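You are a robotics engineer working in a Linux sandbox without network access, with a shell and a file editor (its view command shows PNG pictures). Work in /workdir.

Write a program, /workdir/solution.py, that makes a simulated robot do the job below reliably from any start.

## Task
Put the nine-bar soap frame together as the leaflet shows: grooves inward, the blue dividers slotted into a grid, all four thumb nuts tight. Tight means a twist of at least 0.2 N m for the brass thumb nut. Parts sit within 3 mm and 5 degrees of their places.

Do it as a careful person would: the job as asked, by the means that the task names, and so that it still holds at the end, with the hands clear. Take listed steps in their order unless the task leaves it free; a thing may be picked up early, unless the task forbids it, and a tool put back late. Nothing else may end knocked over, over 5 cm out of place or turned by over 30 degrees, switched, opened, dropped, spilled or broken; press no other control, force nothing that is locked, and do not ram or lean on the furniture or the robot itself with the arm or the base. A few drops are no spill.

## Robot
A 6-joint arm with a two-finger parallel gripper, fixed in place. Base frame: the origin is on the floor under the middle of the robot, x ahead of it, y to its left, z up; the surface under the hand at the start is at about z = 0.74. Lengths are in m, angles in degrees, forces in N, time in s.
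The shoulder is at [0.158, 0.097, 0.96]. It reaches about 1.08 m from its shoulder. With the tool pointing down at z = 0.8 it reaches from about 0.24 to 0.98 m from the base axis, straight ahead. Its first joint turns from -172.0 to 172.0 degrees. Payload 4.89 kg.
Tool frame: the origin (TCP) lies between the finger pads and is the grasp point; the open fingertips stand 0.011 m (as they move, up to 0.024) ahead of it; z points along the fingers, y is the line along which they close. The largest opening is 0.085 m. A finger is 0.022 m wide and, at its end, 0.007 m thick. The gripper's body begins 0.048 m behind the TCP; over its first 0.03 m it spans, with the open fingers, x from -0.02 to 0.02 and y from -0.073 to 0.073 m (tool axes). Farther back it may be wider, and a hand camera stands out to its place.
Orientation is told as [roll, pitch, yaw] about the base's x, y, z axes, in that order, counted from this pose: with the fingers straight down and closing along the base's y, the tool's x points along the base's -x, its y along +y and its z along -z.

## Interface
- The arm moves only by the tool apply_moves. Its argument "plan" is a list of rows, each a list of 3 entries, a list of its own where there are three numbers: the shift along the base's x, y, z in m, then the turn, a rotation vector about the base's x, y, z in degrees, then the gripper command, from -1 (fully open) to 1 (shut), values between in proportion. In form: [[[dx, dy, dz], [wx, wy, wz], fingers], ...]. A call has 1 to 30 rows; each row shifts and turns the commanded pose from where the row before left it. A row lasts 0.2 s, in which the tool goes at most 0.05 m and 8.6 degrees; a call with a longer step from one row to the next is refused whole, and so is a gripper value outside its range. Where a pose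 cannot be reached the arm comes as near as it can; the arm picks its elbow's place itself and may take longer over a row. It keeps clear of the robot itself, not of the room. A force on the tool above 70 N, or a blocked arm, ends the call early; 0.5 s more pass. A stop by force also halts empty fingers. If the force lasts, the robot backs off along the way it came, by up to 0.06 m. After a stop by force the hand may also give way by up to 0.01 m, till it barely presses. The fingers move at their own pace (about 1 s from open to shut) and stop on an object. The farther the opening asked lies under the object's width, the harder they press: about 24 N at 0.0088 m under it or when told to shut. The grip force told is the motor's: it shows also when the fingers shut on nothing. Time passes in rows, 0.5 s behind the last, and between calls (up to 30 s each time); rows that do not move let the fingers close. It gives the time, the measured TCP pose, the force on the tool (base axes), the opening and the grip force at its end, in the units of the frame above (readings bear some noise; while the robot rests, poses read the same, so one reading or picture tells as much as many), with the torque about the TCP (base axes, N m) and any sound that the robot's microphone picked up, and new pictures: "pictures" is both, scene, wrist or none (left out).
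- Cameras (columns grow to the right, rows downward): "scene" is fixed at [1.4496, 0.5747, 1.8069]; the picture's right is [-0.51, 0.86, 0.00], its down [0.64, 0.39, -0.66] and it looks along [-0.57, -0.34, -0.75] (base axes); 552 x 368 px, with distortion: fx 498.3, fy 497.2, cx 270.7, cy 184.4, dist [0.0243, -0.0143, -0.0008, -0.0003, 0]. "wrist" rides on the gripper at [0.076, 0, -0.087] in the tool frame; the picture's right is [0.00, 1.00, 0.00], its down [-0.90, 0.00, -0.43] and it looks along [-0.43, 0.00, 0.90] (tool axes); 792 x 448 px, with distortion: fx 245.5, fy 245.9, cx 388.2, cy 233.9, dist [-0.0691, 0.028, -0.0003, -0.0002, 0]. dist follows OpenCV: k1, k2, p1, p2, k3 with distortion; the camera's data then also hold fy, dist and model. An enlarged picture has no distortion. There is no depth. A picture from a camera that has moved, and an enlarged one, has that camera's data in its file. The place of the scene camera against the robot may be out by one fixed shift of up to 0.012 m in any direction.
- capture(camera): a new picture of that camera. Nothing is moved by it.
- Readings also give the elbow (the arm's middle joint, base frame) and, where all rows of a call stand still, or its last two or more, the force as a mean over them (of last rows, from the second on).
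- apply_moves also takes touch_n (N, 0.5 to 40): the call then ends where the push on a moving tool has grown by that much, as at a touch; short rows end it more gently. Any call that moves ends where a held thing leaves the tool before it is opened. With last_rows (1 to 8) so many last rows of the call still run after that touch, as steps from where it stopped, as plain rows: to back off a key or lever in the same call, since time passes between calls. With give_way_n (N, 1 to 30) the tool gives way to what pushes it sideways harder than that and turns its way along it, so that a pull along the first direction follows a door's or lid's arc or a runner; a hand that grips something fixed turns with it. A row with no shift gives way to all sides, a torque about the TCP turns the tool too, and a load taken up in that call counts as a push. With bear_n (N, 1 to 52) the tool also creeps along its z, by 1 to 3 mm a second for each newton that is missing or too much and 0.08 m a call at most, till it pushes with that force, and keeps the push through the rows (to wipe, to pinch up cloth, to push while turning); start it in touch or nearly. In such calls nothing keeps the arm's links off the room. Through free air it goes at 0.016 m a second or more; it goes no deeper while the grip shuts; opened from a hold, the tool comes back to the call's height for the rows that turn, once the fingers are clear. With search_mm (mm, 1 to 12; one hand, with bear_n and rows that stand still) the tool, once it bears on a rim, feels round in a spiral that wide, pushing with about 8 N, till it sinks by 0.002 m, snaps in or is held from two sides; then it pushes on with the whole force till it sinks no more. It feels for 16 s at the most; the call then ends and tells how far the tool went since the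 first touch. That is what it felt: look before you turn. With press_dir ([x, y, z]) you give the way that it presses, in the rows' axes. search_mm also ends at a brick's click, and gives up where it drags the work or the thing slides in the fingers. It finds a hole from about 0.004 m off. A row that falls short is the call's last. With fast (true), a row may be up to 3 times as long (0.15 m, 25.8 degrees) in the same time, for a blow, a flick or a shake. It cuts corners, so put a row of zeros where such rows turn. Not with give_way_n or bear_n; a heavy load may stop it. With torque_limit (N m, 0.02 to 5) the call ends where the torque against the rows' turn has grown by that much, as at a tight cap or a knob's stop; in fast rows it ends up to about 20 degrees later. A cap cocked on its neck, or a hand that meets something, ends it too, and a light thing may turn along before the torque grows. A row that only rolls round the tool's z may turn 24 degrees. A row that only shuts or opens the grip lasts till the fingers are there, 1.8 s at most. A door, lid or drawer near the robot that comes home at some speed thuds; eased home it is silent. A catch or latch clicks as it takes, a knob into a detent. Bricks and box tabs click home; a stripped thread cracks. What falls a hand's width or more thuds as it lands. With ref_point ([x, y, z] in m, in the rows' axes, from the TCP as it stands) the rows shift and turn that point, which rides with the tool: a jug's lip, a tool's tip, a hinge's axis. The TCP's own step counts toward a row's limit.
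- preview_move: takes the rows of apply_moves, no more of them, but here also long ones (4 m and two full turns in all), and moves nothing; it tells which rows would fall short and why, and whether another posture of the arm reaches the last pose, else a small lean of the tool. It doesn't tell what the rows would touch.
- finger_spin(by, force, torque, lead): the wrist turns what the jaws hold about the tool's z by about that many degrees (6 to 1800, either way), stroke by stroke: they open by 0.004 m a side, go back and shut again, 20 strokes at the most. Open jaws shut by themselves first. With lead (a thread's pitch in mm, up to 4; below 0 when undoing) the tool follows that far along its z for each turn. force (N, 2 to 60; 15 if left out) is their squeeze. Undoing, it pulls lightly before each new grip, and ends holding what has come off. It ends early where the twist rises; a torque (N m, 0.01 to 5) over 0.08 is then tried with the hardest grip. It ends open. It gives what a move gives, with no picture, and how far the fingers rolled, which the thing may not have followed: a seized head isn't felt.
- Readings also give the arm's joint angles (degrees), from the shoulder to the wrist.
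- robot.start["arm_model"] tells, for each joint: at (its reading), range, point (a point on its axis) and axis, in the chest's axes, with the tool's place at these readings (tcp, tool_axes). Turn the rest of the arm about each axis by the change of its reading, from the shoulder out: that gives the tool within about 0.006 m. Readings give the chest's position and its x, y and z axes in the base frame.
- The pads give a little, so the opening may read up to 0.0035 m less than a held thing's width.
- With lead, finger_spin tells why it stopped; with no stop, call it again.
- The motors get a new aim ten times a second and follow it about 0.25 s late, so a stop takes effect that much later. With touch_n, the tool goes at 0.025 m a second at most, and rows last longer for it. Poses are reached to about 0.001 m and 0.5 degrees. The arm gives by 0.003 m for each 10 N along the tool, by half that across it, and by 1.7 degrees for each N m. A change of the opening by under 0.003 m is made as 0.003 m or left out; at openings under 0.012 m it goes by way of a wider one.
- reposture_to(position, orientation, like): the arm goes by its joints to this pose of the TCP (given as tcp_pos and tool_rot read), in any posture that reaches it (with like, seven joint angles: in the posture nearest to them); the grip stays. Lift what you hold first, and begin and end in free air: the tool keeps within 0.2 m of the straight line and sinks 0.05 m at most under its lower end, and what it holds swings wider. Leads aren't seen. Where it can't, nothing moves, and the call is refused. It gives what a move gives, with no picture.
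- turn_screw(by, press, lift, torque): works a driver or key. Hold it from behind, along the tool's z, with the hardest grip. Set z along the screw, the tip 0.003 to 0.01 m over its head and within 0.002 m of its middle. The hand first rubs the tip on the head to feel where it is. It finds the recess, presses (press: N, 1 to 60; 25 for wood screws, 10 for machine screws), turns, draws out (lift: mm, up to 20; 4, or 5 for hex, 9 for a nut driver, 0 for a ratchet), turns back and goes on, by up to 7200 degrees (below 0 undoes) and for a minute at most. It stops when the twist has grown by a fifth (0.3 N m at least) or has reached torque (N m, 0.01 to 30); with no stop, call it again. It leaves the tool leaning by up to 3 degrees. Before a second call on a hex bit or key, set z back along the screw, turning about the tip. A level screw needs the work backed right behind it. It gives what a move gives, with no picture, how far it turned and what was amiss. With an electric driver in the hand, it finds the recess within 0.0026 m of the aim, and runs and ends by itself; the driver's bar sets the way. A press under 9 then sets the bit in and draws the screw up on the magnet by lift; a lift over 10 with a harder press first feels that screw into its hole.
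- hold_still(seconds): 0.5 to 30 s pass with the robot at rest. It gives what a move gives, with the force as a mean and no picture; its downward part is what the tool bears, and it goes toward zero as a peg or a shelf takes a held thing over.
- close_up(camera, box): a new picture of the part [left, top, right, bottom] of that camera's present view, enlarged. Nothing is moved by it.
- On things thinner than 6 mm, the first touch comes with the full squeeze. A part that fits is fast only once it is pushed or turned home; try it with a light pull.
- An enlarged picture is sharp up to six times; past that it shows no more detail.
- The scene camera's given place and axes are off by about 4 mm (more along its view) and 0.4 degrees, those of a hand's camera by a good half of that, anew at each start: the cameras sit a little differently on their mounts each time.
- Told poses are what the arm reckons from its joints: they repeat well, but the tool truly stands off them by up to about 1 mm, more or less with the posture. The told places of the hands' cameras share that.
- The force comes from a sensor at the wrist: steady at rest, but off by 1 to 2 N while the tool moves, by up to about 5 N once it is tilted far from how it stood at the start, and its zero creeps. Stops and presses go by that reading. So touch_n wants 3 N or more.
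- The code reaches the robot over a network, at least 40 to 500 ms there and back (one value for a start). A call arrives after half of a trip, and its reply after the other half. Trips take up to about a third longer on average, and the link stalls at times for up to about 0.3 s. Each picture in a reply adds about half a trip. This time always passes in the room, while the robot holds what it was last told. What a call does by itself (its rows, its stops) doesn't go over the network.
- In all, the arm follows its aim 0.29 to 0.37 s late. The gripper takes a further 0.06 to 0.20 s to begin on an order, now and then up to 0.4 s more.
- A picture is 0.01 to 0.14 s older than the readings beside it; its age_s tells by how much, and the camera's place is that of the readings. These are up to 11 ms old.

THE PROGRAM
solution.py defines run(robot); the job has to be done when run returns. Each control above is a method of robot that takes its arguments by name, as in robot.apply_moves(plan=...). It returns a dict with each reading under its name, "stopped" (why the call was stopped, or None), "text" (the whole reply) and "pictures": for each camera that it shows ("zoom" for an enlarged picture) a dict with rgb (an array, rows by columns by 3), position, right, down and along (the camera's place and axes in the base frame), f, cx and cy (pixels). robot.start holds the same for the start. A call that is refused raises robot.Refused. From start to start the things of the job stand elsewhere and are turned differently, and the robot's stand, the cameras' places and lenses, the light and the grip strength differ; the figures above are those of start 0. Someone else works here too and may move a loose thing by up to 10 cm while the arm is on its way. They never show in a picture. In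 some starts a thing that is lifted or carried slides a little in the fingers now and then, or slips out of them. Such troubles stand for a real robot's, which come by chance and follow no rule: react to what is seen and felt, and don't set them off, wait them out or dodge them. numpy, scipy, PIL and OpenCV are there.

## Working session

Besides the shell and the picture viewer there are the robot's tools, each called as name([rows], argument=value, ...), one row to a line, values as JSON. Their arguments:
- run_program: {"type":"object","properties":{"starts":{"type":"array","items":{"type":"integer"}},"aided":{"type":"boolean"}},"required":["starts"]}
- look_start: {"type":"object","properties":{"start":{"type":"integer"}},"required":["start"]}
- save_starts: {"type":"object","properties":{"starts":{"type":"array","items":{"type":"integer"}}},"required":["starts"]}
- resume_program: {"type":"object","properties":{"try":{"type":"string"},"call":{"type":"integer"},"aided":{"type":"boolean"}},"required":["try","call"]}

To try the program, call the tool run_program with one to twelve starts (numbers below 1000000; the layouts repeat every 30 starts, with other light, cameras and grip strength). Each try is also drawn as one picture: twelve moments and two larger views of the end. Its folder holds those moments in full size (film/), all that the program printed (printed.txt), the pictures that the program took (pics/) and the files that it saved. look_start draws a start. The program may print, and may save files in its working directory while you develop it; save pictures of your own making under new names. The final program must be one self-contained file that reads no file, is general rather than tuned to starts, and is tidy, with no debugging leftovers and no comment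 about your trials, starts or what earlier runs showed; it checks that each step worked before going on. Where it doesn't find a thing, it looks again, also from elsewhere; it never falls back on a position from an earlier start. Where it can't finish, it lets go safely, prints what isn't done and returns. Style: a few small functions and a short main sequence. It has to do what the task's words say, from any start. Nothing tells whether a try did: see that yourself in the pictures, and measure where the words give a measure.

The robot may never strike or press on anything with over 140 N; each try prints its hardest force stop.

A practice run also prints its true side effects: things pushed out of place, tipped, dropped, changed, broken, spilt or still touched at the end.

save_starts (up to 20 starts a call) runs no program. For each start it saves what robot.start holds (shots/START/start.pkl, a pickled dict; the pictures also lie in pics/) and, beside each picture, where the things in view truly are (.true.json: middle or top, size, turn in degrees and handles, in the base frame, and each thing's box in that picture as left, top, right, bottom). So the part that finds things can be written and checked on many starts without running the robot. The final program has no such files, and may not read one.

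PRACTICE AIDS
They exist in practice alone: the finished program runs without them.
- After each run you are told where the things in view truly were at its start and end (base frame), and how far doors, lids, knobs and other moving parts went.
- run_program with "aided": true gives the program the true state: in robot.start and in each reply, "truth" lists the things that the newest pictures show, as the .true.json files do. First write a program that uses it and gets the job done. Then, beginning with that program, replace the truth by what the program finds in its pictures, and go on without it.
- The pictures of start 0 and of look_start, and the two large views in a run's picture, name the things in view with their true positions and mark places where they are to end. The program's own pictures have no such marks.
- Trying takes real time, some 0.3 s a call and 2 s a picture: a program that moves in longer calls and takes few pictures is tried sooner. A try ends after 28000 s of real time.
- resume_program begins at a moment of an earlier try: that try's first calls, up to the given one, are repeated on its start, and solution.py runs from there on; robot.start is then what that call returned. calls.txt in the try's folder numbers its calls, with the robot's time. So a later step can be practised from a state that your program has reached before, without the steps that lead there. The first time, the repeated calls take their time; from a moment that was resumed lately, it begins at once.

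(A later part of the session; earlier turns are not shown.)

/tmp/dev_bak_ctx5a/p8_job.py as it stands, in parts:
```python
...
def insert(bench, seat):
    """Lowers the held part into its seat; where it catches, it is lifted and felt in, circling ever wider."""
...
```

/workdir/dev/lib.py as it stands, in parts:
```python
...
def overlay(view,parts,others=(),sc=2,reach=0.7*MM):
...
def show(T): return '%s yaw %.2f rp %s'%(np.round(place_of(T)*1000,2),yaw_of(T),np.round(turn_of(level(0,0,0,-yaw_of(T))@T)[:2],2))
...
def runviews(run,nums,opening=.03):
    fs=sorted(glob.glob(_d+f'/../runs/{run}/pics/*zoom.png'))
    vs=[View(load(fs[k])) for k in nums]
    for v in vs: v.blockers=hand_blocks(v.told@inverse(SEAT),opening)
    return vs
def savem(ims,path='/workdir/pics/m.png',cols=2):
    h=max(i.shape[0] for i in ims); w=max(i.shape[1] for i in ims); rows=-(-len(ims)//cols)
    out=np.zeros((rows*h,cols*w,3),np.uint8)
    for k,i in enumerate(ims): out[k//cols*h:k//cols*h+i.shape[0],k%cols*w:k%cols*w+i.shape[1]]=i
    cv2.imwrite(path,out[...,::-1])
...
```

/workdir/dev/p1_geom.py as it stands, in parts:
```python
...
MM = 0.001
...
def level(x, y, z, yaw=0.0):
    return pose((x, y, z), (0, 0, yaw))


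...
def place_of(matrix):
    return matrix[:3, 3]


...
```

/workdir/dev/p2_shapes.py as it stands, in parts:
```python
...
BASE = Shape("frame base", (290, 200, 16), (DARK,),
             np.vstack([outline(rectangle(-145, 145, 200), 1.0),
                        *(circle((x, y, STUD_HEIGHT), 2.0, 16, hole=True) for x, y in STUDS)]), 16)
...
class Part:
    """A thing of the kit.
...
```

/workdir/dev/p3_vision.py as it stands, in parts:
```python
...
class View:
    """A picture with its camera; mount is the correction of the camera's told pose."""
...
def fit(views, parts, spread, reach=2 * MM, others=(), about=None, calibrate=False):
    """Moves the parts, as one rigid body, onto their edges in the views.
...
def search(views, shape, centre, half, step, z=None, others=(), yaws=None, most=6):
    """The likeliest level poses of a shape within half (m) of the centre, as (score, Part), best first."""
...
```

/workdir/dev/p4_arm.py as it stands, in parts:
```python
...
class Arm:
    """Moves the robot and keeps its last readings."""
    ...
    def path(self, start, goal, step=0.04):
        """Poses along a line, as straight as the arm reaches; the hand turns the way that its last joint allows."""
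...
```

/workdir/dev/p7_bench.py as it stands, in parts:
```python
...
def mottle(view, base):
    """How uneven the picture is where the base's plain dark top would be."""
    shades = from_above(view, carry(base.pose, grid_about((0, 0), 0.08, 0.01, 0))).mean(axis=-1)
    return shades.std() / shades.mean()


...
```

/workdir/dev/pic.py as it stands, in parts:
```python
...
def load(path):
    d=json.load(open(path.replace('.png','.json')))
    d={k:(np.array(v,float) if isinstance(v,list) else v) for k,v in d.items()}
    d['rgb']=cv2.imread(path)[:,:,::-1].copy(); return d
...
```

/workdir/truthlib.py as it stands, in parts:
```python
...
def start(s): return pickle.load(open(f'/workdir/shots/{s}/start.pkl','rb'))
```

run_program(starts=[66,72,73,74,75,76,77,78,79,80,81,82])

```text
start 66: the program ran to its end; ended at 1570 s after 395 calls; force stops 0; side effects: none; picture: runs/034_start66/film.png
truly, at the start (base frame, m): frame base middle [0.795, 0.003, 0.779], turned -175.0 degrees; long wall middle [1.002, -0.016, 0.765], turned 92.0 degrees; end wall middle [0.839, -0.181, 0.765], turned -21.0 degrees; long divider strip middle [0.58, -0.007, 0.78], turned -81.0 degrees; short divider strip middle [0.514, -0.018, 0.78], turned -81.0 degrees; long wall middle [1.054, 0.029, 0.765], turned 87.0 degrees; end wall middle [0.649, -0.18, 0.765], turned -158.0 degrees; long divider strip middle [0.546, -0.013, 0.78], turned -81.0 degrees; short divider strip middle [0.48, -0.024, 0.78], turned -81.0 degrees; brass thumb nut middle [0.831, 0.178, 0.748], turned 92.0 degrees; brass thumb nut middle [0.895, 0.17, 0.748], turned 93.0 degrees; brass thumb nut middle [0.568, 0.151, 0.748], turned -60.0 degrees; brass thumb nut middle [0.639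, 0.153, 0.748], turned 118.0 degrees; divider holder middle [0.53, -0.015, 0.752], turned -171.0 degrees
truly, at the end (base frame, m): frame base middle [0.795, 0.003, 0.779], turned -175.0 degrees; long wall middle [0.803, -0.086, 0.781], turned 5.0 degrees; end wall middle [0.908, 0.011, 0.781], turned 95.0 degrees; long divider strip middle [0.798, -0.024, 0.788], turned -175.0 degrees; short divider strip middle [0.762, -0.001, 0.788], turned -85.0 degrees; long wall middle [0.788, 0.09, 0.781], turned -175.0 degrees; end wall middle [0.683, -0.007, 0.781], turned -85.0 degrees; long divider strip middle [0.794, 0.028, 0.788], turned 5.0 degrees; short divider strip middle [0.831, 0.005, 0.788], turned -85.0 degrees; brass thumb nut middle [0.933, -0.074, 0.814], turned 53.0 degrees; brass thumb nut middle [0.918, 0.101, 0.814], turned 42.0 degrees; brass thumb nut middle [0.672, -0.096, 0.814], turned -110.0 degrees; brass thumb nut middle [0.657, 0.08, 0.814], turned 99.0 degrees; divider holder middle [0.532, -0.015, 0.752], turned -171.0 degrees; leaflet middle [0.788, -0.346, 0.873], turned -179.0 degrees
The frame is together, and all four thumb nuts are tight.

start 72: the program ran to its end; ended at 1732 s after 633 calls; force stops 0; side effects: bm nut0 on the floor; picture: runs/034_start72/film.png
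truly, at the start (base frame, m): frame base middle [0.726, 0.035, 0.779], turned -179.0 degrees; long wall middle [0.941, 0.055, 0.765], turned 102.0 degrees; end wall middle [0.901, -0.139, 0.765], turned -162.0 degrees; long divider strip middle [0.528, 0.017, 0.78], turned -88.0 degrees; short divider strip middle [0.461, 0.015, 0.78], turned -88.0 degrees; long wall middle [1.107, 0.02, 0.765], turned 91.0 degrees; end wall middle [0.706, -0.132, 0.765], turned -20.0 degrees; long divider strip middle [0.494, 0.016, 0.78], turned -88.0 degrees; short divider strip middle [0.427, 0.014, 0.78], turned -88.0 degrees; brass thumb nut middle [0.832, 0.226, 0.748], turned 88.0 degrees; brass thumb nut middle [0.774, 0.186, 0.748], turned -131.0 degrees; brass thumb nut middle [0.447, 0.178, 0.748], turned -26.0 degrees; brass thumb nut middle [0.635, 0.184, 0.748], turned -47.0 degrees; divider holder middle [0.477, 0.016, 0.752], turned -178.0 degrees
truly, at the end (base frame, m): frame base middle [0.726, 0.036, 0.779], turned -179.0 degrees; long wall middle [0.729, -0.052, 0.781], turned 2.0 degrees; end wall middle [0.839, 0.039, 0.781], turned 91.0 degrees; long divider strip middle [0.726, 0.062, 0.788], turned 1.0 degrees; short divider strip middle [0.691, 0.036, 0.788], turned -88.0 degrees; long wall middle [0.724, 0.124, 0.781], turned -178.0 degrees; end wall middle [0.613, 0.033, 0.781], turned -88.0 degrees; long divider strip middle [0.727, 0.01, 0.788], turned 1.0 degrees; short divider strip middle [0.761, 0.037, 0.788], turned -88.0 degrees; brass thumb nut middle [0.854, 0.127, 0.814], turned -160.0 degrees; brass thumb nut middle [0.597, -0.056, 0.814], turned -76.0 degrees; brass thumb nut middle [0.592, 0.12, 0.814], turned -73.0 degrees; leaflet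 middle [0.694, -0.294, 0.873], turned -178.0 degrees
Trouble: the thumb nut is no longer in the hand
Trouble: the arm was stopped on its way: stopped in row 3: the held thing left the tool; the commanded pose is now the measured one
Trouble: the arm was stopped on its way: stopped in row 8: the held thing left the tool; the commanded pose is now the measured one
Trouble: no thumb nut is to be seen
Trouble: no thumb nut is to be seen
Trouble: no thumb nut is to be seen
Trouble: no thumb nut is to be seen
Trouble: no thumb nut is to be seen
Stopped: the thumb nuts are not all in place. Not done: the thumb nuts

start 73: the program ran to its end; ended at 1618 s after 450 calls; force stops 0; side effects: none; picture: runs/034_start73/film.png
truly, at the start (base frame, m): frame base middle [0.69, -0.003, 0.779], turned 180.0 degrees; long wall middle [0.89, 0.002, 0.765], turned 90.0 degrees; end wall middle [0.756, -0.155, 0.765], turned -8.0 degrees; long divider strip middle [0.481, -0.048, 0.78], turned -83.0 degrees; short divider strip middle [0.415, -0.056, 0.78], turned -83.0 degrees; long wall middle [0.965, 0.013, 0.765], turned -96.0 degrees; end wall middle [0.822, -0.228, 0.765], turned 174.0 degrees; long divider strip middle [0.448, -0.052, 0.78], turned -83.0 degrees; short divider strip middle [0.381, -0.06, 0.78], turned -83.0 degrees; brass thumb nut middle [0.779, 0.149, 0.748], turned 96.0 degrees; brass thumb nut middle [0.843, 0.141, 0.748], turned 144.0 degrees; brass thumb nut middle [0.694, 0.144, 0.748], turned 129.0 degrees; brass thumb nut middle [0.514, 0.133, 0.748], turned -135.0 degrees; divider holder middle [0.431, -0.054, 0.752], turned -173.0 degrees
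truly, at the end (base frame, m): frame base middle [0.69, -0.002, 0.779], turned 180.0 degrees; long wall middle [0.69, -0.09, 0.781], turned 0.0 degrees; end wall middle [0.803, -0.002, 0.781], turned 90.0 degrees; long divider strip middle [0.691, 0.025, 0.788], turned 0.0 degrees; short divider strip middle [0.655, -0.001, 0.788], turned -90.0 degrees; long wall middle [0.691, 0.086, 0.781], turned 180.0 degrees; end wall middle [0.578, -0.001, 0.781], turned -90.0 degrees; long divider strip middle [0.691, -0.027, 0.788], turned 0.0 degrees; short divider strip middle [0.726, -0.002, 0.788], turned -90.0 degrees; brass thumb nut middle [0.821, -0.09, 0.814], turned 51.0 degrees; brass thumb nut middle [0.821, 0.086, 0.814], turned 110.0 degrees; brass thumb nut middle [0.559, -0.09, 0.814], turned 45.0 degrees; brass thumb nut middle [0.559, 0.086, 0.814], turned -156.0 degrees; divider holder middle [0.432, -0.054, 0.752], turned -172.0 degrees; leaflet middle [0.664, -0.367, 0.873], turned -178.0 degrees
Trouble: the long divider is no longer in the hand
Trouble: the thumb nut is no longer where it was seen
Trouble: the arm was stopped on its way: stopped in row 14: the held thing left the tool; the commanded pose is now the measured one
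The frame is together, and all four thumb nuts are tight.

start 74: the program ran to its end; ended at 1455 s after 386 calls; force stops 0; side effects: none; picture: runs/034_start74/film.png
truly, at the start (base frame, m): frame base middle [0.729, 0.095, 0.779], turned -177.0 degrees; long wall middle [0.941, 0.14, 0.765], turned 96.0 degrees; end wall middle [0.879, -0.072, 0.765], turned 4.0 degrees; long divider strip middle [0.524, 0.105, 0.78], turned -85.0 degrees; short divider strip middle [0.457, 0.099, 0.78], turned -85.0 degrees; long wall middle [1.047, 0.104, 0.765], turned 70.0 degrees; end wall middle [0.694, -0.068, 0.765], turned -9.0 degrees; long divider strip middle [0.49, 0.102, 0.78], turned -85.0 degrees; short divider strip middle [0.423, 0.096, 0.78], turned -85.0 degrees; brass thumb nut middle [0.551, 0.25, 0.748], turned -63.0 degrees; brass thumb nut middle [0.825, 0.263, 0.748], turned -61.0 degrees; brass thumb nut middle [0.682, 0.268, 0.748], turned 80.0 degrees; brass thumb nut middle [0.73, 0.257, 0.748], turned 96.0 degrees; divider holder middle [0.473, 0.1, 0.752], turned -175.0 degrees
truly, at the end (base frame, m): frame base middle [0.73, 0.095, 0.779], turned -177.0 degrees; long wall middle [0.735, 0.007, 0.781], turned 3.0 degrees; end wall middle [0.843, 0.101, 0.781], turned 93.0 degrees; long divider strip middle [0.729, 0.122, 0.788], turned 2.0 degrees; short divider strip middle [0.695, 0.094, 0.788], turned -87.0 degrees; long wall middle [0.726, 0.184, 0.781], turned -177.0 degrees; end wall middle [0.618, 0.09, 0.781], turned -87.0 degrees; long divider strip middle [0.732, 0.07, 0.788], turned 3.0 degrees; short divider strip middle [0.766, 0.097, 0.788], turned -87.0 degrees; brass thumb nut middle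 [0.594, 0.176, 0.814], turned -51.0 degrees; brass thumb nut middle [0.865, 0.014, 0.814], turned -108.0 degrees; brass thumb nut middle [0.603, 0.001, 0.814], turned 26.0 degrees; brass thumb nut middle [0.856, 0.19, 0.814], turned 30.0 degrees; divider holder middle [0.474, 0.1, 0.752], turned -175.0 degrees; leaflet middle [0.678, -0.246, 0.873], turned -170.0 degrees
The frame is together, and all four thumb nuts are tight.

start 75: the program ran to its end; ended at 1465 s after 361 calls; force stops 0; side effects: none; picture: runs/034_start75/film.png
truly, at the start (base frame, m): frame base middle [0.782, 0.005, 0.779], turned -178.0 degrees; long wall middle [1.01, 0.029, 0.765], turned 90.0 degrees; end wall middle [0.893, -0.137, 0.765], turned 6.0 degrees; long divider strip middle [0.586, -0.015, 0.78], turned -87.0 degrees; short divider strip middle [0.52, -0.019, 0.78], turned -87.0 degrees; long wall middle [1.098, 0.017, 0.765], turned 95.0 degrees; end wall middle [0.763, -0.2, 0.765], turned -175.0 degrees; long divider strip middle [0.552, -0.017, 0.78], turned -87.0 degrees; short divider strip middle [0.486, -0.02, 0.78], turned -87.0 degrees; brass thumb nut middle [0.936, 0.157, 0.748], turned -115.0 degrees; brass thumb nut middle [0.733, 0.167, 0.748], turned 43.0 degrees; brass thumb nut middle [0.865, 0.163, 0.748], turned -64.0 degrees; brass thumb nut middle [0.642, 0.146, 0.748], turned -22.0 degrees
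truly, at the end (base frame, m): frame base middle [0.782, 0.005, 0.779], turned -178.0 degrees; long wall middle [0.786, -0.083, 0.781], turned 2.0 degrees; end wall middle [0.895, 0.009, 0.781], turned 92.0 degrees; long divider strip middle [0.782, 0.032, 0.788], turned 2.0 degrees; short divider strip middle [0.748, 0.005, 0.788], turned -88.0 degrees; long wall middle [0.78, 0.094, 0.781], turned -178.0 degrees; end wall middle [0.67, 0.003, 0.781], turned -88.0 degrees; long divider strip middle [0.784, -0.02, 0.788], turned 2.0 degrees; short divider strip middle [0.818, 0.007, 0.788], turned -88.0 degrees; brass thumb nut middle [0.91, 0.098, 0.814], turned -152.0 degrees; brass thumb nut middle [0.654, -0.087, 0.814], turned -10.0 degrees; brass thumb nut middle [0.916, -0.078, 0.814], turned -127.0 degrees; brass thumb nut middle [0.648, 0.089, 0.814], turned -49.0 degrees; divider holder middle [0.538, -0.018, 0.752], turned -177.0 degrees; leaflet middle [0.871, -0.348, 0.873], turned -176.0 degrees
The frame is together, and all four thumb nuts are tight.

start 76: the program ran to its end; ended at 1555 s after 399 calls; force stops 0; side effects: none; picture: runs/034_start76/film.png
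truly, at the start (base frame, m): frame base middle [0.501, -0.441, 0.779], turned -138.0 degrees; long wall middle [0.654, -0.262, 0.765], turned 148.0 degrees; end wall middle [0.671, -0.474, 0.765], turned 37.0 degrees; long divider strip middle [0.342, -0.543, 0.78], turned -48.0 degrees; short divider strip middle [0.292, -0.588, 0.78], turned -48.0 degrees; long wall middle [0.73, -0.154, 0.765], turned -46.0 degrees; end wall middle [0.518, -0.643, 0.765], turned -120.0 degrees; long divider strip middle [0.316, -0.566, 0.78], turned -48.0 degrees; short divider strip middle [0.267, -0.61, 0.78], turned -48.0 degrees; brass thumb nut middle [0.676, -0.174, 0.748], turned 115.0 degrees; brass thumb nut middle [0.464, -0.23, 0.748], turned 129.0 degrees; brass thumb nut middle [0.226, -0.455, 0.748], turned -91.0 degrees; brass thumb nut middle [0.176, -0.527, 0.748], turned -53.0 degrees; divider holder middle [0.304, -0.577, 0.752], turned -138.0 degrees
truly, at the end (base frame, m): frame base middle [0.501, -0.44, 0.779], turned -138.0 degrees; long wall middle [0.56, -0.505, 0.781], turned 42.0 degrees; end wall middle [0.586, -0.364, 0.781], turned 132.0 degrees; long divider strip middle [0.485, -0.419, 0.788], turned 42.0 degrees; short divider strip middle [0.476, -0.463, 0.788], turned 132.0 degrees; long wall middle [0.443, -0.374, 0.781], turned -138.0 degrees; end wall middle [0.417, -0.514, 0.781], turned -48.0 degrees; long divider strip middle [0.519, -0.459, 0.788], turned 42.0 degrees; short divider strip middle [0.528, -0.416, 0.788], turned 132.0 degrees; brass thumb nut middle [0.657, -0.417, 0.814], turned 63.0 degrees; brass thumb nut middle [0.539, -0.287, 0.814], turned 98.0 degrees; brass thumb nut middle [0.345, -0.462, 0.814], turned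 -107.0 degrees; brass thumb nut middle [0.463, -0.593, 0.814], turned -51.0 degrees; divider holder middle [0.306, -0.575, 0.752], turned -138.0 degrees; leaflet middle [0.66, -0.74, 0.873], turned -139.0 degrees
The frame is together, and all four thumb nuts are tight.

start 77: the program ran to its end; ended at 91 s after 43 calls; force stops 0; side effects: none; picture: runs/034_start77/film.png
truly, at the start (base frame, m): frame base middle [0.586, 0.35, 0.779], turned -46.0 degrees; long wall middle [0.442, 0.483, 0.765], turned -133.0 degrees; end wall middle [0.672, 0.549, 0.765], turned 125.0 degrees; long divider strip middle [0.716, 0.211, 0.78], turned 44.0 degrees; short divider strip middle [0.762, 0.163, 0.78], turned 44.0 degrees; long wall middle [0.513, 0.642, 0.765], turned 46.0 degrees; end wall middle [0.722, 0.417, 0.765], turned 142.0 degrees; long divider strip middle [0.74, 0.187, 0.78], turned 44.0 degrees; short divider strip middle [0.786, 0.138, 0.78], turned 44.0 degrees; brass thumb nut middle [0.313, 0.566, 0.748], turned 140.0 degrees; brass thumb nut middle [0.469, 0.232, 0.748], turned -109.0 degrees; brass thumb nut middle [0.376, 0.335, 0.748], turned -178.0 degrees; brass thumb nut middle [0.568, 0.169, 0.748], turned 136.0 degrees; rose clay soap bar middle [0.204, 0.602, 0.77], turned -47.0 degrees; rose clay soap bar middle [0.164, 0.558, 0.77], turned -44.0 degrees; rose clay soap bar middle [0.243, 0.648, 0.77], turned -46.0 degrees
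truly, at the end (base frame, m): frame base middle [0.586, 0.35, 0.779], turned -46.0 degrees; long wall middle [0.442, 0.483, 0.765], turned -133.0 degrees; end wall middle [0.672, 0.549, 0.765], turned 125.0 degrees; long divider strip middle [0.716, 0.211, 0.78], turned 44.0 degrees; short divider strip middle [0.762, 0.163, 0.78], turned 44.0 degrees; long wall middle [0.513, 0.642, 0.765], turned 46.0 degrees; end wall middle [0.722, 0.417, 0.765], turned 142.0 degrees; long divider strip middle [0.74, 0.187, 0.78], turned 44.0 degrees; short divider strip middle [0.786, 0.138, 0.78], turned 44.0 degrees; brass thumb nut middle [0.313, 0.566, 0.748], turned 140.0 degrees; brass thumb nut middle [0.469, 0.232, 0.748], turned -109.0 degrees; brass thumb nut middle [0.376, 0.335, 0.748], turned -178.0 degrees; brass thumb nut middle [0.568, 0.169, 0.748], turned 136.0 degrees; divider holder middle [0.751, 0.174, 0.752], turned -46.0 degrees; leaflet middle [0.869, 0.573, 0.873], turned -43.0 degrees
Stopped: the frame's base was not found. Not done: the long walls, end walls, long dividers, short dividers, thumb nuts

start 78: the program ran to its end; ended at 1478 s after 386 calls; force stops 0; side effects: none; picture: runs/034_start78/film.png
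truly, at the start (base frame, m): frame base middle [0.419, 0.606, 0.779], turned -6.0 degrees; long wall middle [0.207, 0.584, 0.765], turned -96.0 degrees; end wall middle [0.266, 0.764, 0.765], turned -178.0 degrees; long divider strip middle [0.613, 0.65, 0.78], turned 89.0 degrees; short divider strip middle [0.68, 0.649, 0.78], turned 89.0 degrees; long wall middle [0.13, 0.61, 0.765], turned -95.0 degrees; end wall middle [0.475, 0.778, 0.765], turned 0.0 degrees; long divider strip middle [0.647, 0.65, 0.78], turned 89.0 degrees; short divider strip middle [0.714, 0.648, 0.78], turned 89.0 degrees; brass thumb nut middle [0.074, 0.673, 0.748], turned 6.0 degrees; brass thumb nut middle [0.398, 0.438, 0.748], turned 139.0 degrees; brass thumb nut middle [0.558, 0.433, 0.748], turned -138.0 degrees; brass thumb nut middle [0.506, 0.44, 0.748], turned 99.0 degrees
truly, at the end (base frame, m): frame base middle [0.419, 0.605, 0.779], turned -5.0 degrees; long wall middle [0.411, 0.516, 0.781], turned -5.0 degrees; end wall middle [0.307, 0.615, 0.781], turned -95.0 degrees; long divider strip middle [0.417, 0.578, 0.788], turned -5.0 degrees; short divider strip middle [0.454, 0.601, 0.788], turned 85.0 degrees; long wall middle [0.426, 0.692, 0.781], turned 175.0 degrees; end wall middle [0.531, 0.594, 0.781], turned 85.0 degrees; long divider strip middle [0.422, 0.63, 0.788], turned -5.0 degrees; short divider strip middle [0.385, 0.607, 0.788], turned 85.0 degrees; brass thumb nut middle [0.297, 0.705, 0.814], turned -52.0 degrees; brass thumb nut middle [0.28, 0.529, 0.814], turned 121.0 degrees; brass thumb nut middle [0.558, 0.68, 0.814], turned -158.0 degrees; brass thumb nut middle [0.541, 0.505, 0.814], turned 72.0 degrees; divider holder middle [0.661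, 0.649, 0.752], turned -2.0 degrees; leaflet middle [0.365, 0.959, 0.873], turned 2.0 degrees
The frame is together, and all four thumb nuts are tight.

start 79: the program ran to its end; ended at 1431 s after 386 calls; force stops 0; side effects: none; picture: runs/034_start79/film.png
truly, at the start (base frame, m): frame base middle [0.646, 0.278, 0.779], turned -45.0 degrees; long wall middle [0.518, 0.419, 0.765], turned -138.0 degrees; end wall middle [0.627, 0.571, 0.765], turned 129.0 degrees; long divider strip middle [0.754, 0.08, 0.78], turned 48.0 degrees; short divider strip middle [0.804, 0.035, 0.78], turned 48.0 degrees; long wall middle [0.451, 0.439, 0.765], turned -131.0 degrees; end wall middle [0.755, 0.402, 0.765], turned 112.0 degrees; long divider strip middle [0.779, 0.057, 0.78], turned 48.0 degrees; short divider strip middle [0.829, 0.013, 0.78], turned 48.0 degrees; brass thumb nut middle [0.426, 0.558, 0.748], turned 115.0 degrees; brass thumb nut middle [0.465, 0.27, 0.748], turned 160.0 degrees; brass thumb nut middle [0.586, 0.127, 0.748], turned -153.0 degrees; brass thumb nut middle [0.639, 0.056, 0.748], turned -47.0 degrees; rose clay soap bar middle [0.234, 0.487, 0.77], turned -44.0 degrees; rose clay soap bar middle [0.275, 0.531, 0.77], turned -47.0 degrees; rose clay soap bar middle [0.314, 0.577, 0.77], turned -46.0 degrees
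truly, at the end (base frame, m): frame base middle [0.645, 0.278, 0.779], turned -45.0 degrees; long wall middle [0.584, 0.215, 0.781], turned -44.0 degrees; end wall middle [0.565, 0.357, 0.781], turned -134.0 degrees; long divider strip middle [0.664, 0.297, 0.788], turned 136.0 degrees; short divider strip middle [0.671, 0.254, 0.788], turned 46.0 degrees; long wall middle [0.707, 0.341, 0.781], turned 135.0 degrees; end wall middle [0.726, 0.199, 0.781], turned 46.0 degrees; long divider strip middle [0.628, 0.26, 0.788], turned 135.0 degrees; short divider strip middle [0.62, 0.303, 0.788], turned 45.0 degrees; brass thumb nut middle [0.614, 0.433, 0.814], turned 65.0 degrees; brass thumb nut middle [0.49, 0.308, 0.814], turned 176.0 degrees; brass thumb nut middle [0.676, 0.123, 0.814], turned -135.0 degrees; brass thumb nut middle [0.8, 0.248, 0.814], turned -70.0 degrees; divider holder middle [0.791, 0.047, 0.752], turned -42.0 degrees; leaflet middle [0.836, 0.595, 0.873], turned -40.0 degrees
The frame is together, and all four thumb nuts are tight.

start 80: the program ran to its end; ended at 1479 s after 404 calls; force stops 0; side effects: none; picture: runs/034_start80/film.png
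truly, at the start (base frame, m): frame base middle [0.75, -0.075, 0.779], turned 171.0 degrees; long wall middle [0.94, -0.048, 0.765], turned 90.0 degrees; end wall middle [0.825, -0.253, 0.765], turned 165.0 degrees; long divider strip middle [0.53, -0.058, 0.78], turned -88.0 degrees; short divider strip middle [0.463, -0.06, 0.78], turned -88.0 degrees; long wall middle [1.024, -0.11, 0.765], turned -70.0 degrees; end wall middle [0.593, -0.279, 0.765], turned -172.0 degrees; long divider strip middle [0.496, -0.059, 0.78], turned -88.0 degrees; short divider strip middle [0.429, -0.062, 0.78], turned -88.0 degrees; brass thumb nut middle [0.752, 0.109, 0.748], turned -82.0 degrees; brass thumb nut middle [0.594, 0.116, 0.748], turned -12.0 degrees; brass thumb nut middle [0.705, 0.114, 0.748], turned 14.0 degrees; brass thumb nut middle [0.525, 0.11, 0.748], turned -158.0 degrees; leaflet middle [0.76, -0.423, 0.873], turned 177.0 degrees; divider holder middle [0.479, -0.06, 0.752], turned -178.0 degrees
truly, at the end (base frame, m): frame base middle [0.75, -0.074, 0.779], turned 171.0 degrees; long wall middle [0.736, -0.161, 0.781], turned -10.0 degrees; end wall middle [0.64, -0.055, 0.781], turned -100.0 degrees; long divider strip middle [0.747, -0.099, 0.788], turned 170.0 degrees; short divider strip middle [0.717, -0.068, 0.788], turned -99.0 degrees; long wall middle [0.765, 0.013, 0.781], turned 171.0 degrees; end wall middle [0.862, -0.093, 0.781], turned 81.0 degrees; long divider strip middle [0.756, -0.048, 0.788], turned 170.0 degrees; short divider strip middle [0.786, -0.079, 0.788], turned -99.0 degrees; brass thumb nut middle [0.865, -0.182, 0.814], turned -136.0 degrees; brass thumb nut middle [0.635, 0.034, 0.814], turned 7.0 degrees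; brass thumb nut middle [0.894, -0.009, 0.814], turned -95.0 degrees; brass thumb nut middle [0.606, -0.139, 0.814], turned 172.0 degrees; leaflet middle [0.76, -0.423, 0.873], turned 177.0 degrees; divider holder middle [0.482, -0.06, 0.752], turned -178.0 degrees; rose clay soap bar middle [1.179, -0.09, 0.77], turned -178.0 degrees
Trouble: the thumb nut is no longer where it was seen
The frame is together, and all four thumb nuts are tight.

start 81: the program ran to its end; ended at 1633 s after 441 calls; force stops 0; side effects: none; picture: runs/034_start81/film.png
truly, at the start (base frame, m): frame base middle [0.417, -0.572, 0.779], turned -144.0 degrees; long wall middle [0.553, -0.404, 0.765], turned 137.0 degrees; end wall middle [0.622, -0.653, 0.765], turned 41.0 degrees; long divider strip middle [0.249, -0.716, 0.78], turned -49.0 degrees; short divider strip middle [0.199, -0.76, 0.78], turned -49.0 degrees; long wall middle [0.612, -0.356, 0.765], turned 137.0 degrees; end wall middle [0.4, -0.821, 0.765], turned -125.0 degrees; long divider strip middle [0.224, -0.739, 0.78], turned -49.0 degrees; short divider strip middle [0.173, -0.782, 0.78], turned -49.0 degrees; brass thumb nut middle [0.581, -0.221, 0.748], turned -119.0 degrees; brass thumb nut middle [0.361, -0.405, 0.748], turned -157.0 degrees; brass thumb nut middle [0.325, -0.443, 0.748], turned -23.0 degrees; brass thumb nut middle [0.238, -0.534, 0.748], turned 117.0 degrees; divider holder middle [0.211, -0.75, 0.752], turned -139.0 degrees
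truly, at the end (base frame, m): frame base middle [0.417, -0.571, 0.779], turned -144.0 degrees; long wall middle [0.469, -0.642, 0.781], turned 36.0 degrees; end wall middle [0.508, -0.505, 0.781], turned 126.0 degrees; long divider strip middle [0.433, -0.592, 0.788], turned 36.0 degrees; short divider strip middle [0.445, -0.551, 0.788], turned 126.0 degrees; long wall middle [0.365, -0.5, 0.781], turned -144.0 degrees; end wall middle [0.326, -0.637, 0.781], turned -54.0 degrees; long divider strip middle [0.402, -0.55, 0.788], turned 36.0 degrees; short divider strip middle [0.389, -0.592, 0.788], turned 126.0 degrees; brass thumb nut middle [0.363, -0.72, 0.814], turned -177.0 degrees; brass thumb nut middle [0.574, -0.565, 0.814], turned -167.0 degrees; brass thumb nut middle [0.47, -0.423, 0.814], turned -40.0 degrees; brass thumb nut middle [0.259, -0.578, 0.814], turned 138.0 degrees; divider holder middle [0.212, -0.749, 0.752], turned -140.0 degrees; leaflet middle [0.702, -0.788, 0.873], turned -132.0 degrees
Trouble: the long divider is no longer in the hand
Trouble: the short divider is no longer in the hand
The frame is together, and all four thumb nuts are tight.

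start 82: the program ran to its end; ended at 1500 s after 395 calls; force stops 0; side effects: none; picture: runs/034_start82/film.png
truly, at the start (base frame, m): frame base middle [0.692, -0.055, 0.779], turned -180.0 degrees; long wall middle [0.89, -0.048, 0.765], turned 90.0 degrees; end wall middle [0.81, -0.246, 0.765], turned 14.0 degrees; long divider strip middle [0.511, -0.03, 0.78], turned -89.0 degrees; short divider strip middle [0.444, -0.031, 0.78], turned -89.0 degrees; long wall middle [0.984, -0.083, 0.765], turned -96.0 degrees; end wall middle [0.47, -0.214, 0.765], turned -7.0 degrees; long divider strip middle [0.477, -0.031, 0.78], turned -89.0 degrees; short divider strip middle [0.41, -0.032, 0.78], turned -89.0 degrees; brass thumb nut middle [0.646, 0.1, 0.748], turned -86.0 degrees; brass thumb nut middle [0.646, -0.226, 0.748], turned -80.0 degrees; brass thumb nut middle [0.44, 0.115, 0.748], turned -99.0 degrees; brass thumb nut middle [0.755, 0.096, 0.748], turned 161.0 degrees; divider holder middle [0.46, -0.031, 0.752], turned -179.0 degrees
truly, at the end (base frame, m): frame base middle [0.691, -0.054, 0.779], turned -179.0 degrees; long wall middle [0.692, -0.143, 0.781], turned 1.0 degrees; end wall middle [0.578, -0.057, 0.781], turned -89.0 degrees; long divider strip middle [0.691, -0.081, 0.788], turned -179.0 degrees; short divider strip middle [0.656, -0.055, 0.788], turned -89.0 degrees; long wall middle [0.689, 0.034, 0.781], turned -179.0 degrees; end wall middle [0.804, -0.053, 0.781], turned 91.0 degrees; long divider strip middle [0.691, -0.029, 0.788], turned -179.0 degrees; short divider strip middle [0.725, -0.054, 0.788], turned -89.0 degrees; brass thumb nut middle [0.558, 0.032, 0.814], turned -126.0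 degrees; brass thumb nut middle [0.561, -0.144, 0.814], turned -115.0 degrees; brass thumb nut middle [0.823, -0.141, 0.814], turned -125.0 degrees; brass thumb nut middle [0.82, 0.035, 0.814], turned 128.0 degrees; divider holder middle [0.462, -0.031, 0.752], turned -179.0 degrees; leaflet middle [0.724, -0.397, 0.873], turned -178.0 degrees
The frame is together, and all four thumb nuts are tight.
```

```bash
cd /workdir; cat runs/034_start77/log.txt | cut -c1-250; ls runs/034_start77/pics | head -50; echo; grep -n -E "TROUBLE|STOP|found|drag|set down|stray|grooves|moved|SHORT|approach thumb|lifted|closed" runs/034_start72/log.txt | tail -60 | cut -c1-220
```

```text
[8] base [0.42, 0.17, 0.2, 0.71, 0.58, 0.23]
[14] calibrated 0.28 [670.7 262.4 756. ] yaw 133.97 [ 1.12 -0.69 -3.31 -0.18  0.06  0.2 ]
[22] base [0.38, 0.19, 0.13, 0.69, 0.58, 0.34]
[28] calibrated 0.27 [671.2 262.1 756. ] yaw 134.15 [ 1.53 -0.27 -3.25 -0.13  0.08  0.  ]
[36] base [0.4, 0.2, 0.18, 0.68, 0.57, 0.28]
[42] calibrated 0.24 [692.2 240.2 756. ] yaw 133.92 [ 1.01 -0.57 -3.32 -0.16  0.09  0.26]
000_scene.json
000_scene.png
000_wrist.json
000_wrist.png
002_scene.json
002_scene.png
005_zoom.json
005_zoom.png
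007_zoom.json
007_zoom.png
010_zoom.json
010_zoom.png
013_zoom.json
013_zoom.png
015_zoom.json
015_zoom.png
018_zoom.json
018_zoom.png
020_scene.json
020_scene.png
022_zoom.json
022_zoom.png
025_zoom.json
025_zoom.png
027_zoom.json
027_zoom.png
030_zoom.json
030_zoom.png
032_zoom.json
032_zoom.png
035_zoom.json
035_zoom.png
037_scene.json
037_scene.png
039_zoom.json
039_zoom.png
042_zoom.json
042_zoom.png
044_zoom.json
044_zoom.png
047_zoom.json
047_zoom.png
049_zoom.json
049_zoom.png
052_zoom.json
052_zoom.png

26:[51]   closed 0.0199 31.1 [-2.8, 0.0, 7.1] [0.04, -0.16, 0.06]
27:[52]   lifted 0.0199 None [-0.2, -0.6, -2.7] [0.09, -0.01, 0.04]
29:[53] set down long wall 1 [725.74  34.94 781.  ] [   0.     0.  -163.2]
35:[64]   closed 0.0199 30.9 [0.3, 0.6, 0.2] [-0.1, -0.1, 0.04]
36:[65]   lifted 0.0199 None [0.3, 0.7, -3.2] [-0.1, 0.04, 0.0]
54:[101]   closed 0.0152 30.9 [-0.4, 0.7, 0.3] [-0.12, -0.13, 0.02]
55:[102]   lifted 0.0148 None [0.1, 0.6, -0.7] [-0.08, 0.02, 0.0]
69:[126]   closed 0.0148 30.8 [-0.6, 0.8, 0.5] [-0.05, -0.1, 0.04]
70:[127]   lifted 0.0148 None [-0.4, 0.5, -1.2] [-0.07, -0.06, 0.01]
94:[156]   closed 0.0029 25.8 [-0.3, 0.6, 0.7] [-0.09, -0.06, 0.02]
95:[157]   lifted 0.0029 None [-0.9, 0.3, -0.5] [-0.04, -0.12, 0.01]
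110:[185]   closed 0.0029 26.1 [-0.7, 0.7, 0.7] [-0.1, -0.1, 0.01]
111:[186]   lifted 0.0029 None [-0.4, 0.6, -0.8] [-0.08, -0.05, 0.0]
140:[213]   closed 0.0029 25.9 [-0.5, 0.5, 1.0] [-0.09, -0.08, 0.02]
141:[214]   lifted 0.0029 None [-0.9, 1.0, 0.1] [-0.15, -0.12, 0.0]
158:[243]   closed 0.0029 26.3 [-1.4, 0.8, 1.4] [-0.11, -0.22, 0.02]
159:[244]   lifted 0.0029 None [-1.1, 0.0, -0.2] [-0.01, -0.15, -0.01]
191:[275] approach thumb nut (0, 0, 0) room 9 cost 1 1.0 [773.7 186.1 756. ] yaw -0.00 [0.89 0.23 0.  ] -0.0 w 26
193:[278] approach thumb nut (0, 0, 0) room 9 cost 1 1.0 [773.5 186.  756. ] yaw 0.00 [-0.24 -0.06  0.  ] 0.0 w 26
194:[279]   closed 0.026 30.6 [-1.0, 0.4, 1.3] [-0.04, -0.14, 0.02]
195:[280]   lifted 0.026 None [-1.3, 0.8, -0.1] [-0.12, -0.17, 0.0]
216:[313] approach thumb nut (0, 0, 0) room 9 cost 2 1.0 [634.7 184.3 756. ] yaw 0.00 [ 0.16  0.72 -0.  ] 0.0 w 26
218:[318] approach thumb nut (0, 0, 0) room 9 cost 2 1.0 [634.9 184.2 756. ] yaw 0.00 [ 0.18 -0.09  0.  ] 0.0 w 26
219:[319]   closed 0.026 30.7 [-1.2, 0.4, 1.9] [-0.05, -0.15, 0.01]
220:[320]   lifted 0.026 None [-1.2, 0.2, -0.1] [-0.02, -0.18, 0.0]
242:[352] approach thumb nut (0, 0, 0) room 9 cost 1 1.0 [832.4 226.4 756. ] yaw 0.00 [ 1.03 -0.64 -0.  ] 0.0 w 26
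244:[355] approach thumb nut (0, 0, 0) room 9 cost 1 1.0 [832.  226.8 756. ] yaw 0.00 [-0.37  0.35  0.  ] 0.0 w 26
245:[356]   closed 0.0256 30.8 [-1.3, 1.1, 2.0] [-0.14, -0.19, 0.02]
246:[357] STOP stopped in row 6: the held thing left the tool; the commanded pose is now the measured one [0.8323, 0.2261, 0.7954] 0.0
247:[357]   lifted 0.0 stopped in row 6: the held thing left the tool; the commanded pose is now the measured one [-1.5, 0.3, 1.0] [-0.03, -0.22, 0.0]
248:[357] TROUBLE the thumb nut is no longer in the hand
261:[369] stray nut [0.91 1.  ]
263:[375] stray nut [0.78 1.  ]
264:[375] found thumb nut [814.03 181.58 748.  ] [  -0. -180.   -0.] 
266:[377] approach thumb nut (0, 0, 0) room 9 cost 1 1.0 [447.2 177.2 756. ] yaw 0.00 [ 0.88  1.4  -0.  ] 0.0 w 26
268:[383] approach thumb nut (0, 0, 0) room 9 cost 1 1.0 [447.  177.1 756. ] yaw 0.00 [-0.24 -0.09  0.  ] -0.0 w 26
269:[384]   closed 0.0256 31.0 [-0.6, 0.9, 2.5] [-0.13, -0.09, 0.02]
270:[385]   lifted 0.0256 None [-1.4, 0.8, 0.9] [-0.13, -0.2, 0.0]
293:[416] approach thumb nut (0, 0, -35) room 9 cost 145 0.65 [813.7 180.7 740. ] yaw 180.00 [-0.35 -0.91  0.  ] 0.0 w 26
295:[420] approach thumb nut (0, 0, -35) room 9 cost 145 0.62 [813.4 180.5 740. ] yaw 180.00 [-0.31 -0.13  0.  ] -0.0 w 26
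296:[421]   closed 0.0256 30.9 [-0.8, 1.3, 3.1] [0.12, -0.16, 0.13]
297:[422]   lifted 0.0256 None [-1.0, 0.7, 2.1] [0.15, -0.2, 0.12]
298:[422] set down thumb nut 162 [446.53 175.65 756.4 ] [-69.28 -69.28 -69.28]
299:[423] STOP stopped in row 3: the held thing left the tool; the commanded pose is now the measured one [0.7992, 0.1854, 0.8337] 0.0
300:[423] TROUBLE the arm was stopped on its way: stopped in row 3: the held thing left the tool; the commanded pose is now the measured one
314:[435] stray nut [0.87 1.  ]
316:[441] stray nut [0.74 1.  ]
317:[441] found thumb nut [810.19 183.01 748.  ] [   0. -180.   -0.] 
319:[444] approach thumb nut (0, 0, -30) room 9 cost 145 0.65 [809.6 182.4 740. ] yaw -180.00 [-0.6  -0.64 -0.  ] 0.0 w 26
321:[448] approach thumb nut (0, 0, -30) room 9 cost 145 0.81 [809.5 182.  740. ] yaw 180.00 [-0.07 -0.34  0.  ] -0.0 w 26
322:[449]   closed 0.0256 30.7 [-0.6, 0.9, 2.9] [0.09, -0.17, 0.12]
323:[450]   lifted 0.0256 None [-0.5, 0.8, 1.3] [0.05, -0.11, 0.08]
324:[450] set down thumb nut 149 [446.53 175.65 756.4 ] [ 69.28 -69.28  69.28]
325:[452] STOP stopped in row 8: the held thing left the tool; the commanded pose is now the measured one [0.4471, 0.1956, 0.8032] 0.0
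327:[452] TROUBLE the arm was stopped on its way: stopped in row 8: the held thing left the tool; the commanded pose is now the measured one
342:[488] TROUBLE no thumb nut is to be seen
356:[524] TROUBLE no thumb nut is to be seen
370:[560] TROUBLE no thumb nut is to be seen
384:[596] TROUBLE no thumb nut is to be seen
398:[632] TROUBLE no thumb nut is to be seen
```

View /workdir/runs/034_start77/film.png

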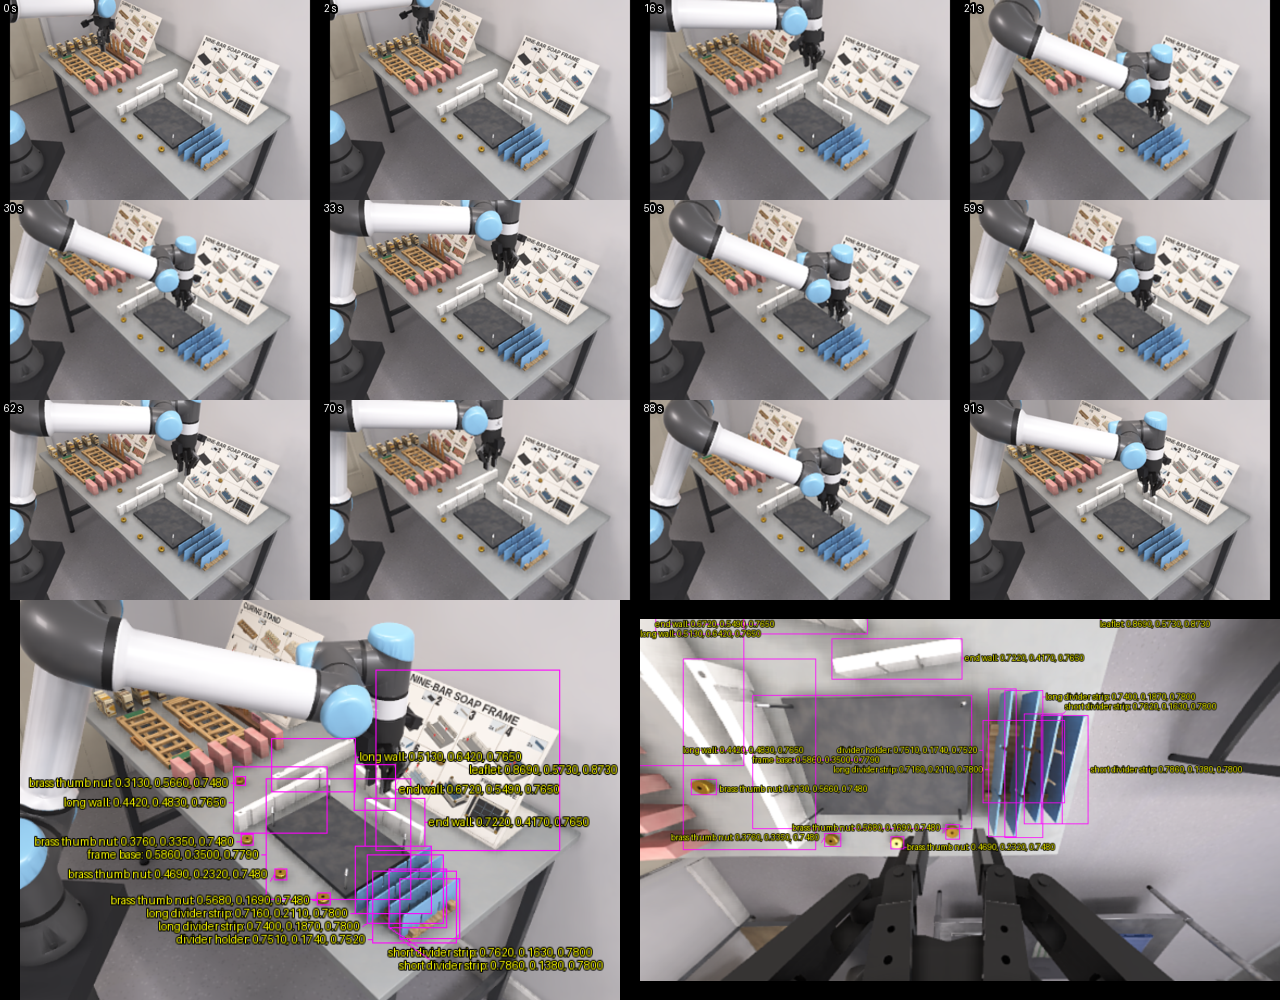

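save_starts(starts=[72,73,74,75,76,77,78,79,80,81,82])

```text
shots/72: start.pkl, pics/000_scene.true.json, pics/000_wrist.true.json
shots/73: start.pkl, pics/000_scene.true.json, pics/000_wrist.true.json
shots/74: start.pkl, pics/000_scene.true.json, pics/000_wrist.true.json
shots/75: start.pkl, pics/000_scene.true.json, pics/000_wrist.true.json
shots/76: start.pkl, pics/000_scene.true.json, pics/000_wrist.true.json
shots/77: start.pkl, pics/000_scene.true.json, pics/000_wrist.true.json
shots/78: start.pkl, pics/000_scene.true.json, pics/000_wrist.true.json
shots/79: start.pkl, pics/000_scene.true.json, pics/000_wrist.true.json
shots/80: start.pkl, pics/000_scene.true.json, pics/000_wrist.true.json
shots/81: start.pkl, pics/000_scene.true.json, pics/000_wrist.true.json
shots/82: start.pkl, pics/000_scene.true.json, pics/000_wrist.true.json
```

```bash
cd /workdir/dev; cat lib.py; cat ../truthlib.py; cat ../mont.py; ls ../shots | wc -l
```

```text
import glob,os
_d=os.path.dirname(os.path.abspath(__file__))
exec(''.join(open(f).read() for f in sorted(glob.glob(_d+'/p[0-9]*.py'))))
from pic import load,save,rect,ax
def overlay(view,parts,others=(),sc=2,reach=0.7*MM):
    im=cv2.resize(view.image.astype(np.uint8),None,fx=sc,fy=sc,interpolation=cv2.INTER_CUBIC)
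    for p in parts:
        oth=[*others,*(o.box() for o in parts if o is not p)]
        _,px,_=seen_edges(view,p,oth)
        if len(px)==0: continue
        m,w,*_=edge_equations(view,p,oth,reach)
        for q,ww in zip(px,w):
            cv2.circle(im,tuple(np.round(((q+.5)*sc-.5)*16).astype(int)),20,(0,255,0) if ww>.2 else (255,0,0),-1,cv2.LINE_AA,4)
    return im
def show(T): return '%s yaw %.2f rp %s'%(np.round(place_of(T)*1000,2),yaw_of(T),np.round(turn_of(level(0,0,0,-yaw_of(T))@T)[:2],2))
def rectv(v,T,axes,xr,yr,ppm,grid=5):
    xs=np.arange(xr[0],xr[1],1/ppm); ys=np.arange(yr[0],yr[1],1/ppm)
    P=carry(T,xs[None,:,None]*np.array(axes[0])/1000+ys[:,None,None]*np.array(axes[1])/1000)
    uv=v.pixels(P).astype(np.float32)
    im=cv2.remap(v.image.astype(np.uint8),uv[...,0],uv[...,1],cv2.INTER_CUBIC)
    for x in range(int(np.ceil(xr[0]/grid))*grid,int(xr[1]),grid):
        u=int(round((x-xr[0])*ppm)); cv2.line(im,(u,0),(u,8),(255,0,0),1); cv2.putText(im,str(x),(u-8,20),0,.35,(255,0,0),1)
    for y in range(int(np.ceil(yr[0]/grid))*grid,int(yr[1]),grid):
        u=int(round((y-yr[0])*ppm)); cv2.line(im,(0,u),(8,u),(255,0,0),1); cv2.putText(im,str(y),(10,u+4),0,.35,(255,0,0),1)
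    return im
np.set_printoptions(precision=2,suppress=True,linewidth=200)
def note(*a): print(*a)
SEAT=np.eye(4); SEAT[:3,:3]=Rotation.from_matrix(np.array([[0,1,0],[-.9,0,-.43],[-.43,0,.9]]).T).as_matrix(); SEAT[:3,3]=(.076,0,-.087)
def runviews(run,nums,opening=.03):
    fs=sorted(glob.glob(_d+f'/../runs/{run}/pics/*zoom.png'))
    vs=[View(load(fs[k])) for k in nums]
    for v in vs: v.blockers=hand_blocks(v.told@inverse(SEAT),opening)
    return vs
def savem(ims,path='/workdir/pics/m.png',cols=2):
    h=max(i.shape[0] for i in ims); w=max(i.shape[1] for i in ims); rows=-(-len(ims)//cols)
    out=np.zeros((rows*h,cols*w,3),np.uint8)
    for k,i in enumerate(ims): out[k//cols*h:k//cols*h+i.shape[0],k%cols*w:k%cols*w+i.shape[1]]=i
    cv2.imwrite(path,out[...,::-1])
def trueviews(run,calls):
    """Views exactly as the program had them at these close_up calls of a logged run."""
    import json
    d=_d+f'/../runs/{run}/'; lines=[l for l in open(d+'replies.txt') if l.startswith('[')]
    log=open(d+'log.txt').read(); mount=nudge(np.array([float(x) for x in re.search(r'calibrated.*\[(.*?)\]\n',log)[1].split()]))
    def pic(f): j=json.load(open(f[:-3]+'json')); j['rgb']=cv2.imread(f)[...,::-1]; return j
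    import sys; sys.path.insert(0,_d+'/..'); from truthlib import start
    st=start(int(run.split('start')[1]))
    class R: pass
    r=R(); r.start=st; arm=Arm(r); eye=Eye(arm); fs=sorted(glob.glob(d+'pics/*zoom.png')); k=0; out=[]
    for l in lines:
        n=int(l[1:l.index(']')]); m=re.search(r'tcp_pos: (\[.*?\]).*?tool_rot: (\[.*?\]).*?grip_width: ([\d.-]+)',l)
        if m: arm.reply=dict(tcp_pos=eval(m[1]),tool_rot=eval(m[2]),grip_width=float(m[3]))
        if ' close_up ' in l[:20]:
            if n in calls:
                v=View(pic(fs[k]),mount); v.told=moved(v.told,place_of(arm.tool)-place_of(eye.tool_in(v))); v.blockers=hand_blocks(eye.tool_in(v),arm.width); v.tool=arm.tool; out.append(v)
            k+=1
    return out
import json,pickle,numpy as np
def things(s):
    th={}
    for cam in ('scene','wrist'):
        for t in json.load(open(f'/workdir/shots/{s}/pics/000_{cam}.true.json'))['things']:
            th[(t['name'],tuple(t['centre']))]=t
    return list(th.values())
def start(s): return pickle.load(open(f'/workdir/shots/{s}/start.pkl','rb'))
import sys
from PIL import Image
out=sys.argv[1]; cols=int(sys.argv[2]); sc=float(sys.argv[3]); fs=sys.argv[4:]
ims=[Image.open(f).convert('RGB') for f in fs]
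ims=[i.resize((int(i.width*sc),int(i.height*sc)),Image.LANCZOS) for i in ims]
w=max(i.width for i in ims);h=max(i.height for i in ims)
rows=(len(ims)+cols-1)//cols
m=Image.new('RGB',(w*cols,h*rows))
for k,i in enumerate(ims): m.paste(i,((k%cols)*w,(k//cols)*h))
m.save(out)
65
```

```bash
cd /workdir/dev; export OMP_NUM_THREADS=1 OPENBLAS_NUM_THREADS=1; cat > t26.py <<'EOF'
exec(open('lib.py').read())
import sys,json; sys.path.insert(0,'..'); from truthlib import start
def pic(f): j=json.load(open(f[:-3]+'json')); j['rgb']=cv2.imread(f)[...,::-1]; return j
st=start(77)
class R: pass
r=R(); r.start=st; arm=Arm(r)
scene=View(pic('../runs/034_start77/pics/002_scene.png'))
hits=search([scene],BASE,arm.shoulder+(0.25,0,0),0.9,6*MM)
for s,p in hits: print(round(s,2),round(mottle(scene,p),2),show(p.pose))
hits=sorted(((s-mottle(scene,p),p) for s,p in hits),key=lambda h:-h[0])
vs=runviews('034_start77',range(6)); ims=[]
for v in vs[:3]:
    fs=search([v],BASE,place_of(hits[0][1].pose),0.13,3*MM,most=2)
    for s,p in fs:
        m=fit([v],[p],(5,5,5,.01,.01,3),5*MM); print(round(s,2),m,round(mottle(v,p),2),show(p.pose))
    ims.append(overlay(v,[p for _,p in fs],sc=1))
true=Part(BASE,level(.586,.35,.756,134))
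for v in vs:
    p=Part(BASE,true.pose); print('true',fit([v],[p],(5,5,5,.01,.01,3),5*MM),round(mottle(v,p),2),show(p.pose))
ims.append(overlay(scene,[hits[0][1]],sc=1))
savem(ims)
EOF
python3 t26.py
```

```text
0.75 0.06 [586. 324. 756.] yaw 135.14 rp [0. 0.]
0.53 0.26 [262. 702. 756.] yaw 42.68 rp [0. 0.]
0.5 0.2 [700. 198. 756.] yaw 131.58 rp [0. 0.]
0.49 0.2 [-50. 846. 756.] yaw 131.58 rp [0. 0.]
0.48 0.22 [136. 876. 756.] yaw 135.14 rp [0. 0.]
0.46 0.17 [-26. 414. 756.] yaw 46.23 rp [0. 0.]
0.6 [0.7  0.41] 0.07 [631.   301.35 753.84] yaw 134.05 rp [-0. -0.]
0.5 [0.64 0.16] 0.17 [513.29 422.28 753.97] yaw 134.33 rp [-0. -0.]
0.58 [0.73 0.13] 0.06 [551.82 381.56 753.61] yaw 134.16 rp [ 0. -0.]
0.42 [0.77 0.7 ] 0.17 [668.18 261.64 753.89] yaw 134.12 rp [-0.  0.]
0.62 [0.94 0.58] 0.04 [588.48 349.8  753.87] yaw 134.17 rp [0. 0.]
0.46 [0.34 0.25] 0.17 [707.75 215.94 759.47] yaw 130.75 rp [0. 0.]
true [0.94 0.59] 0.06 [582.42 351.31 753.82] yaw 134.23 rp [-0. -0.]
true [0.97 0.6 ] 0.05 [584.76 347.62 753.69] yaw 134.17 rp [0. 0.]
true [0.94 0.58] 0.04 [588.48 349.8  753.86] yaw 134.17 rp [0. 0.]
true [0.93 0.85] 0.08 [588.33 350.36 752.08] yaw 134.15 rp [-0.  0.]
true [1.   0.33] 0.47 [585.64 347.38 753.07] yaw 134.20 rp [0. 0.]
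true [0.99 0.35] 0.07 [582.79 350.46 753.11] yaw 134.17 rp [-0. -0.]
```

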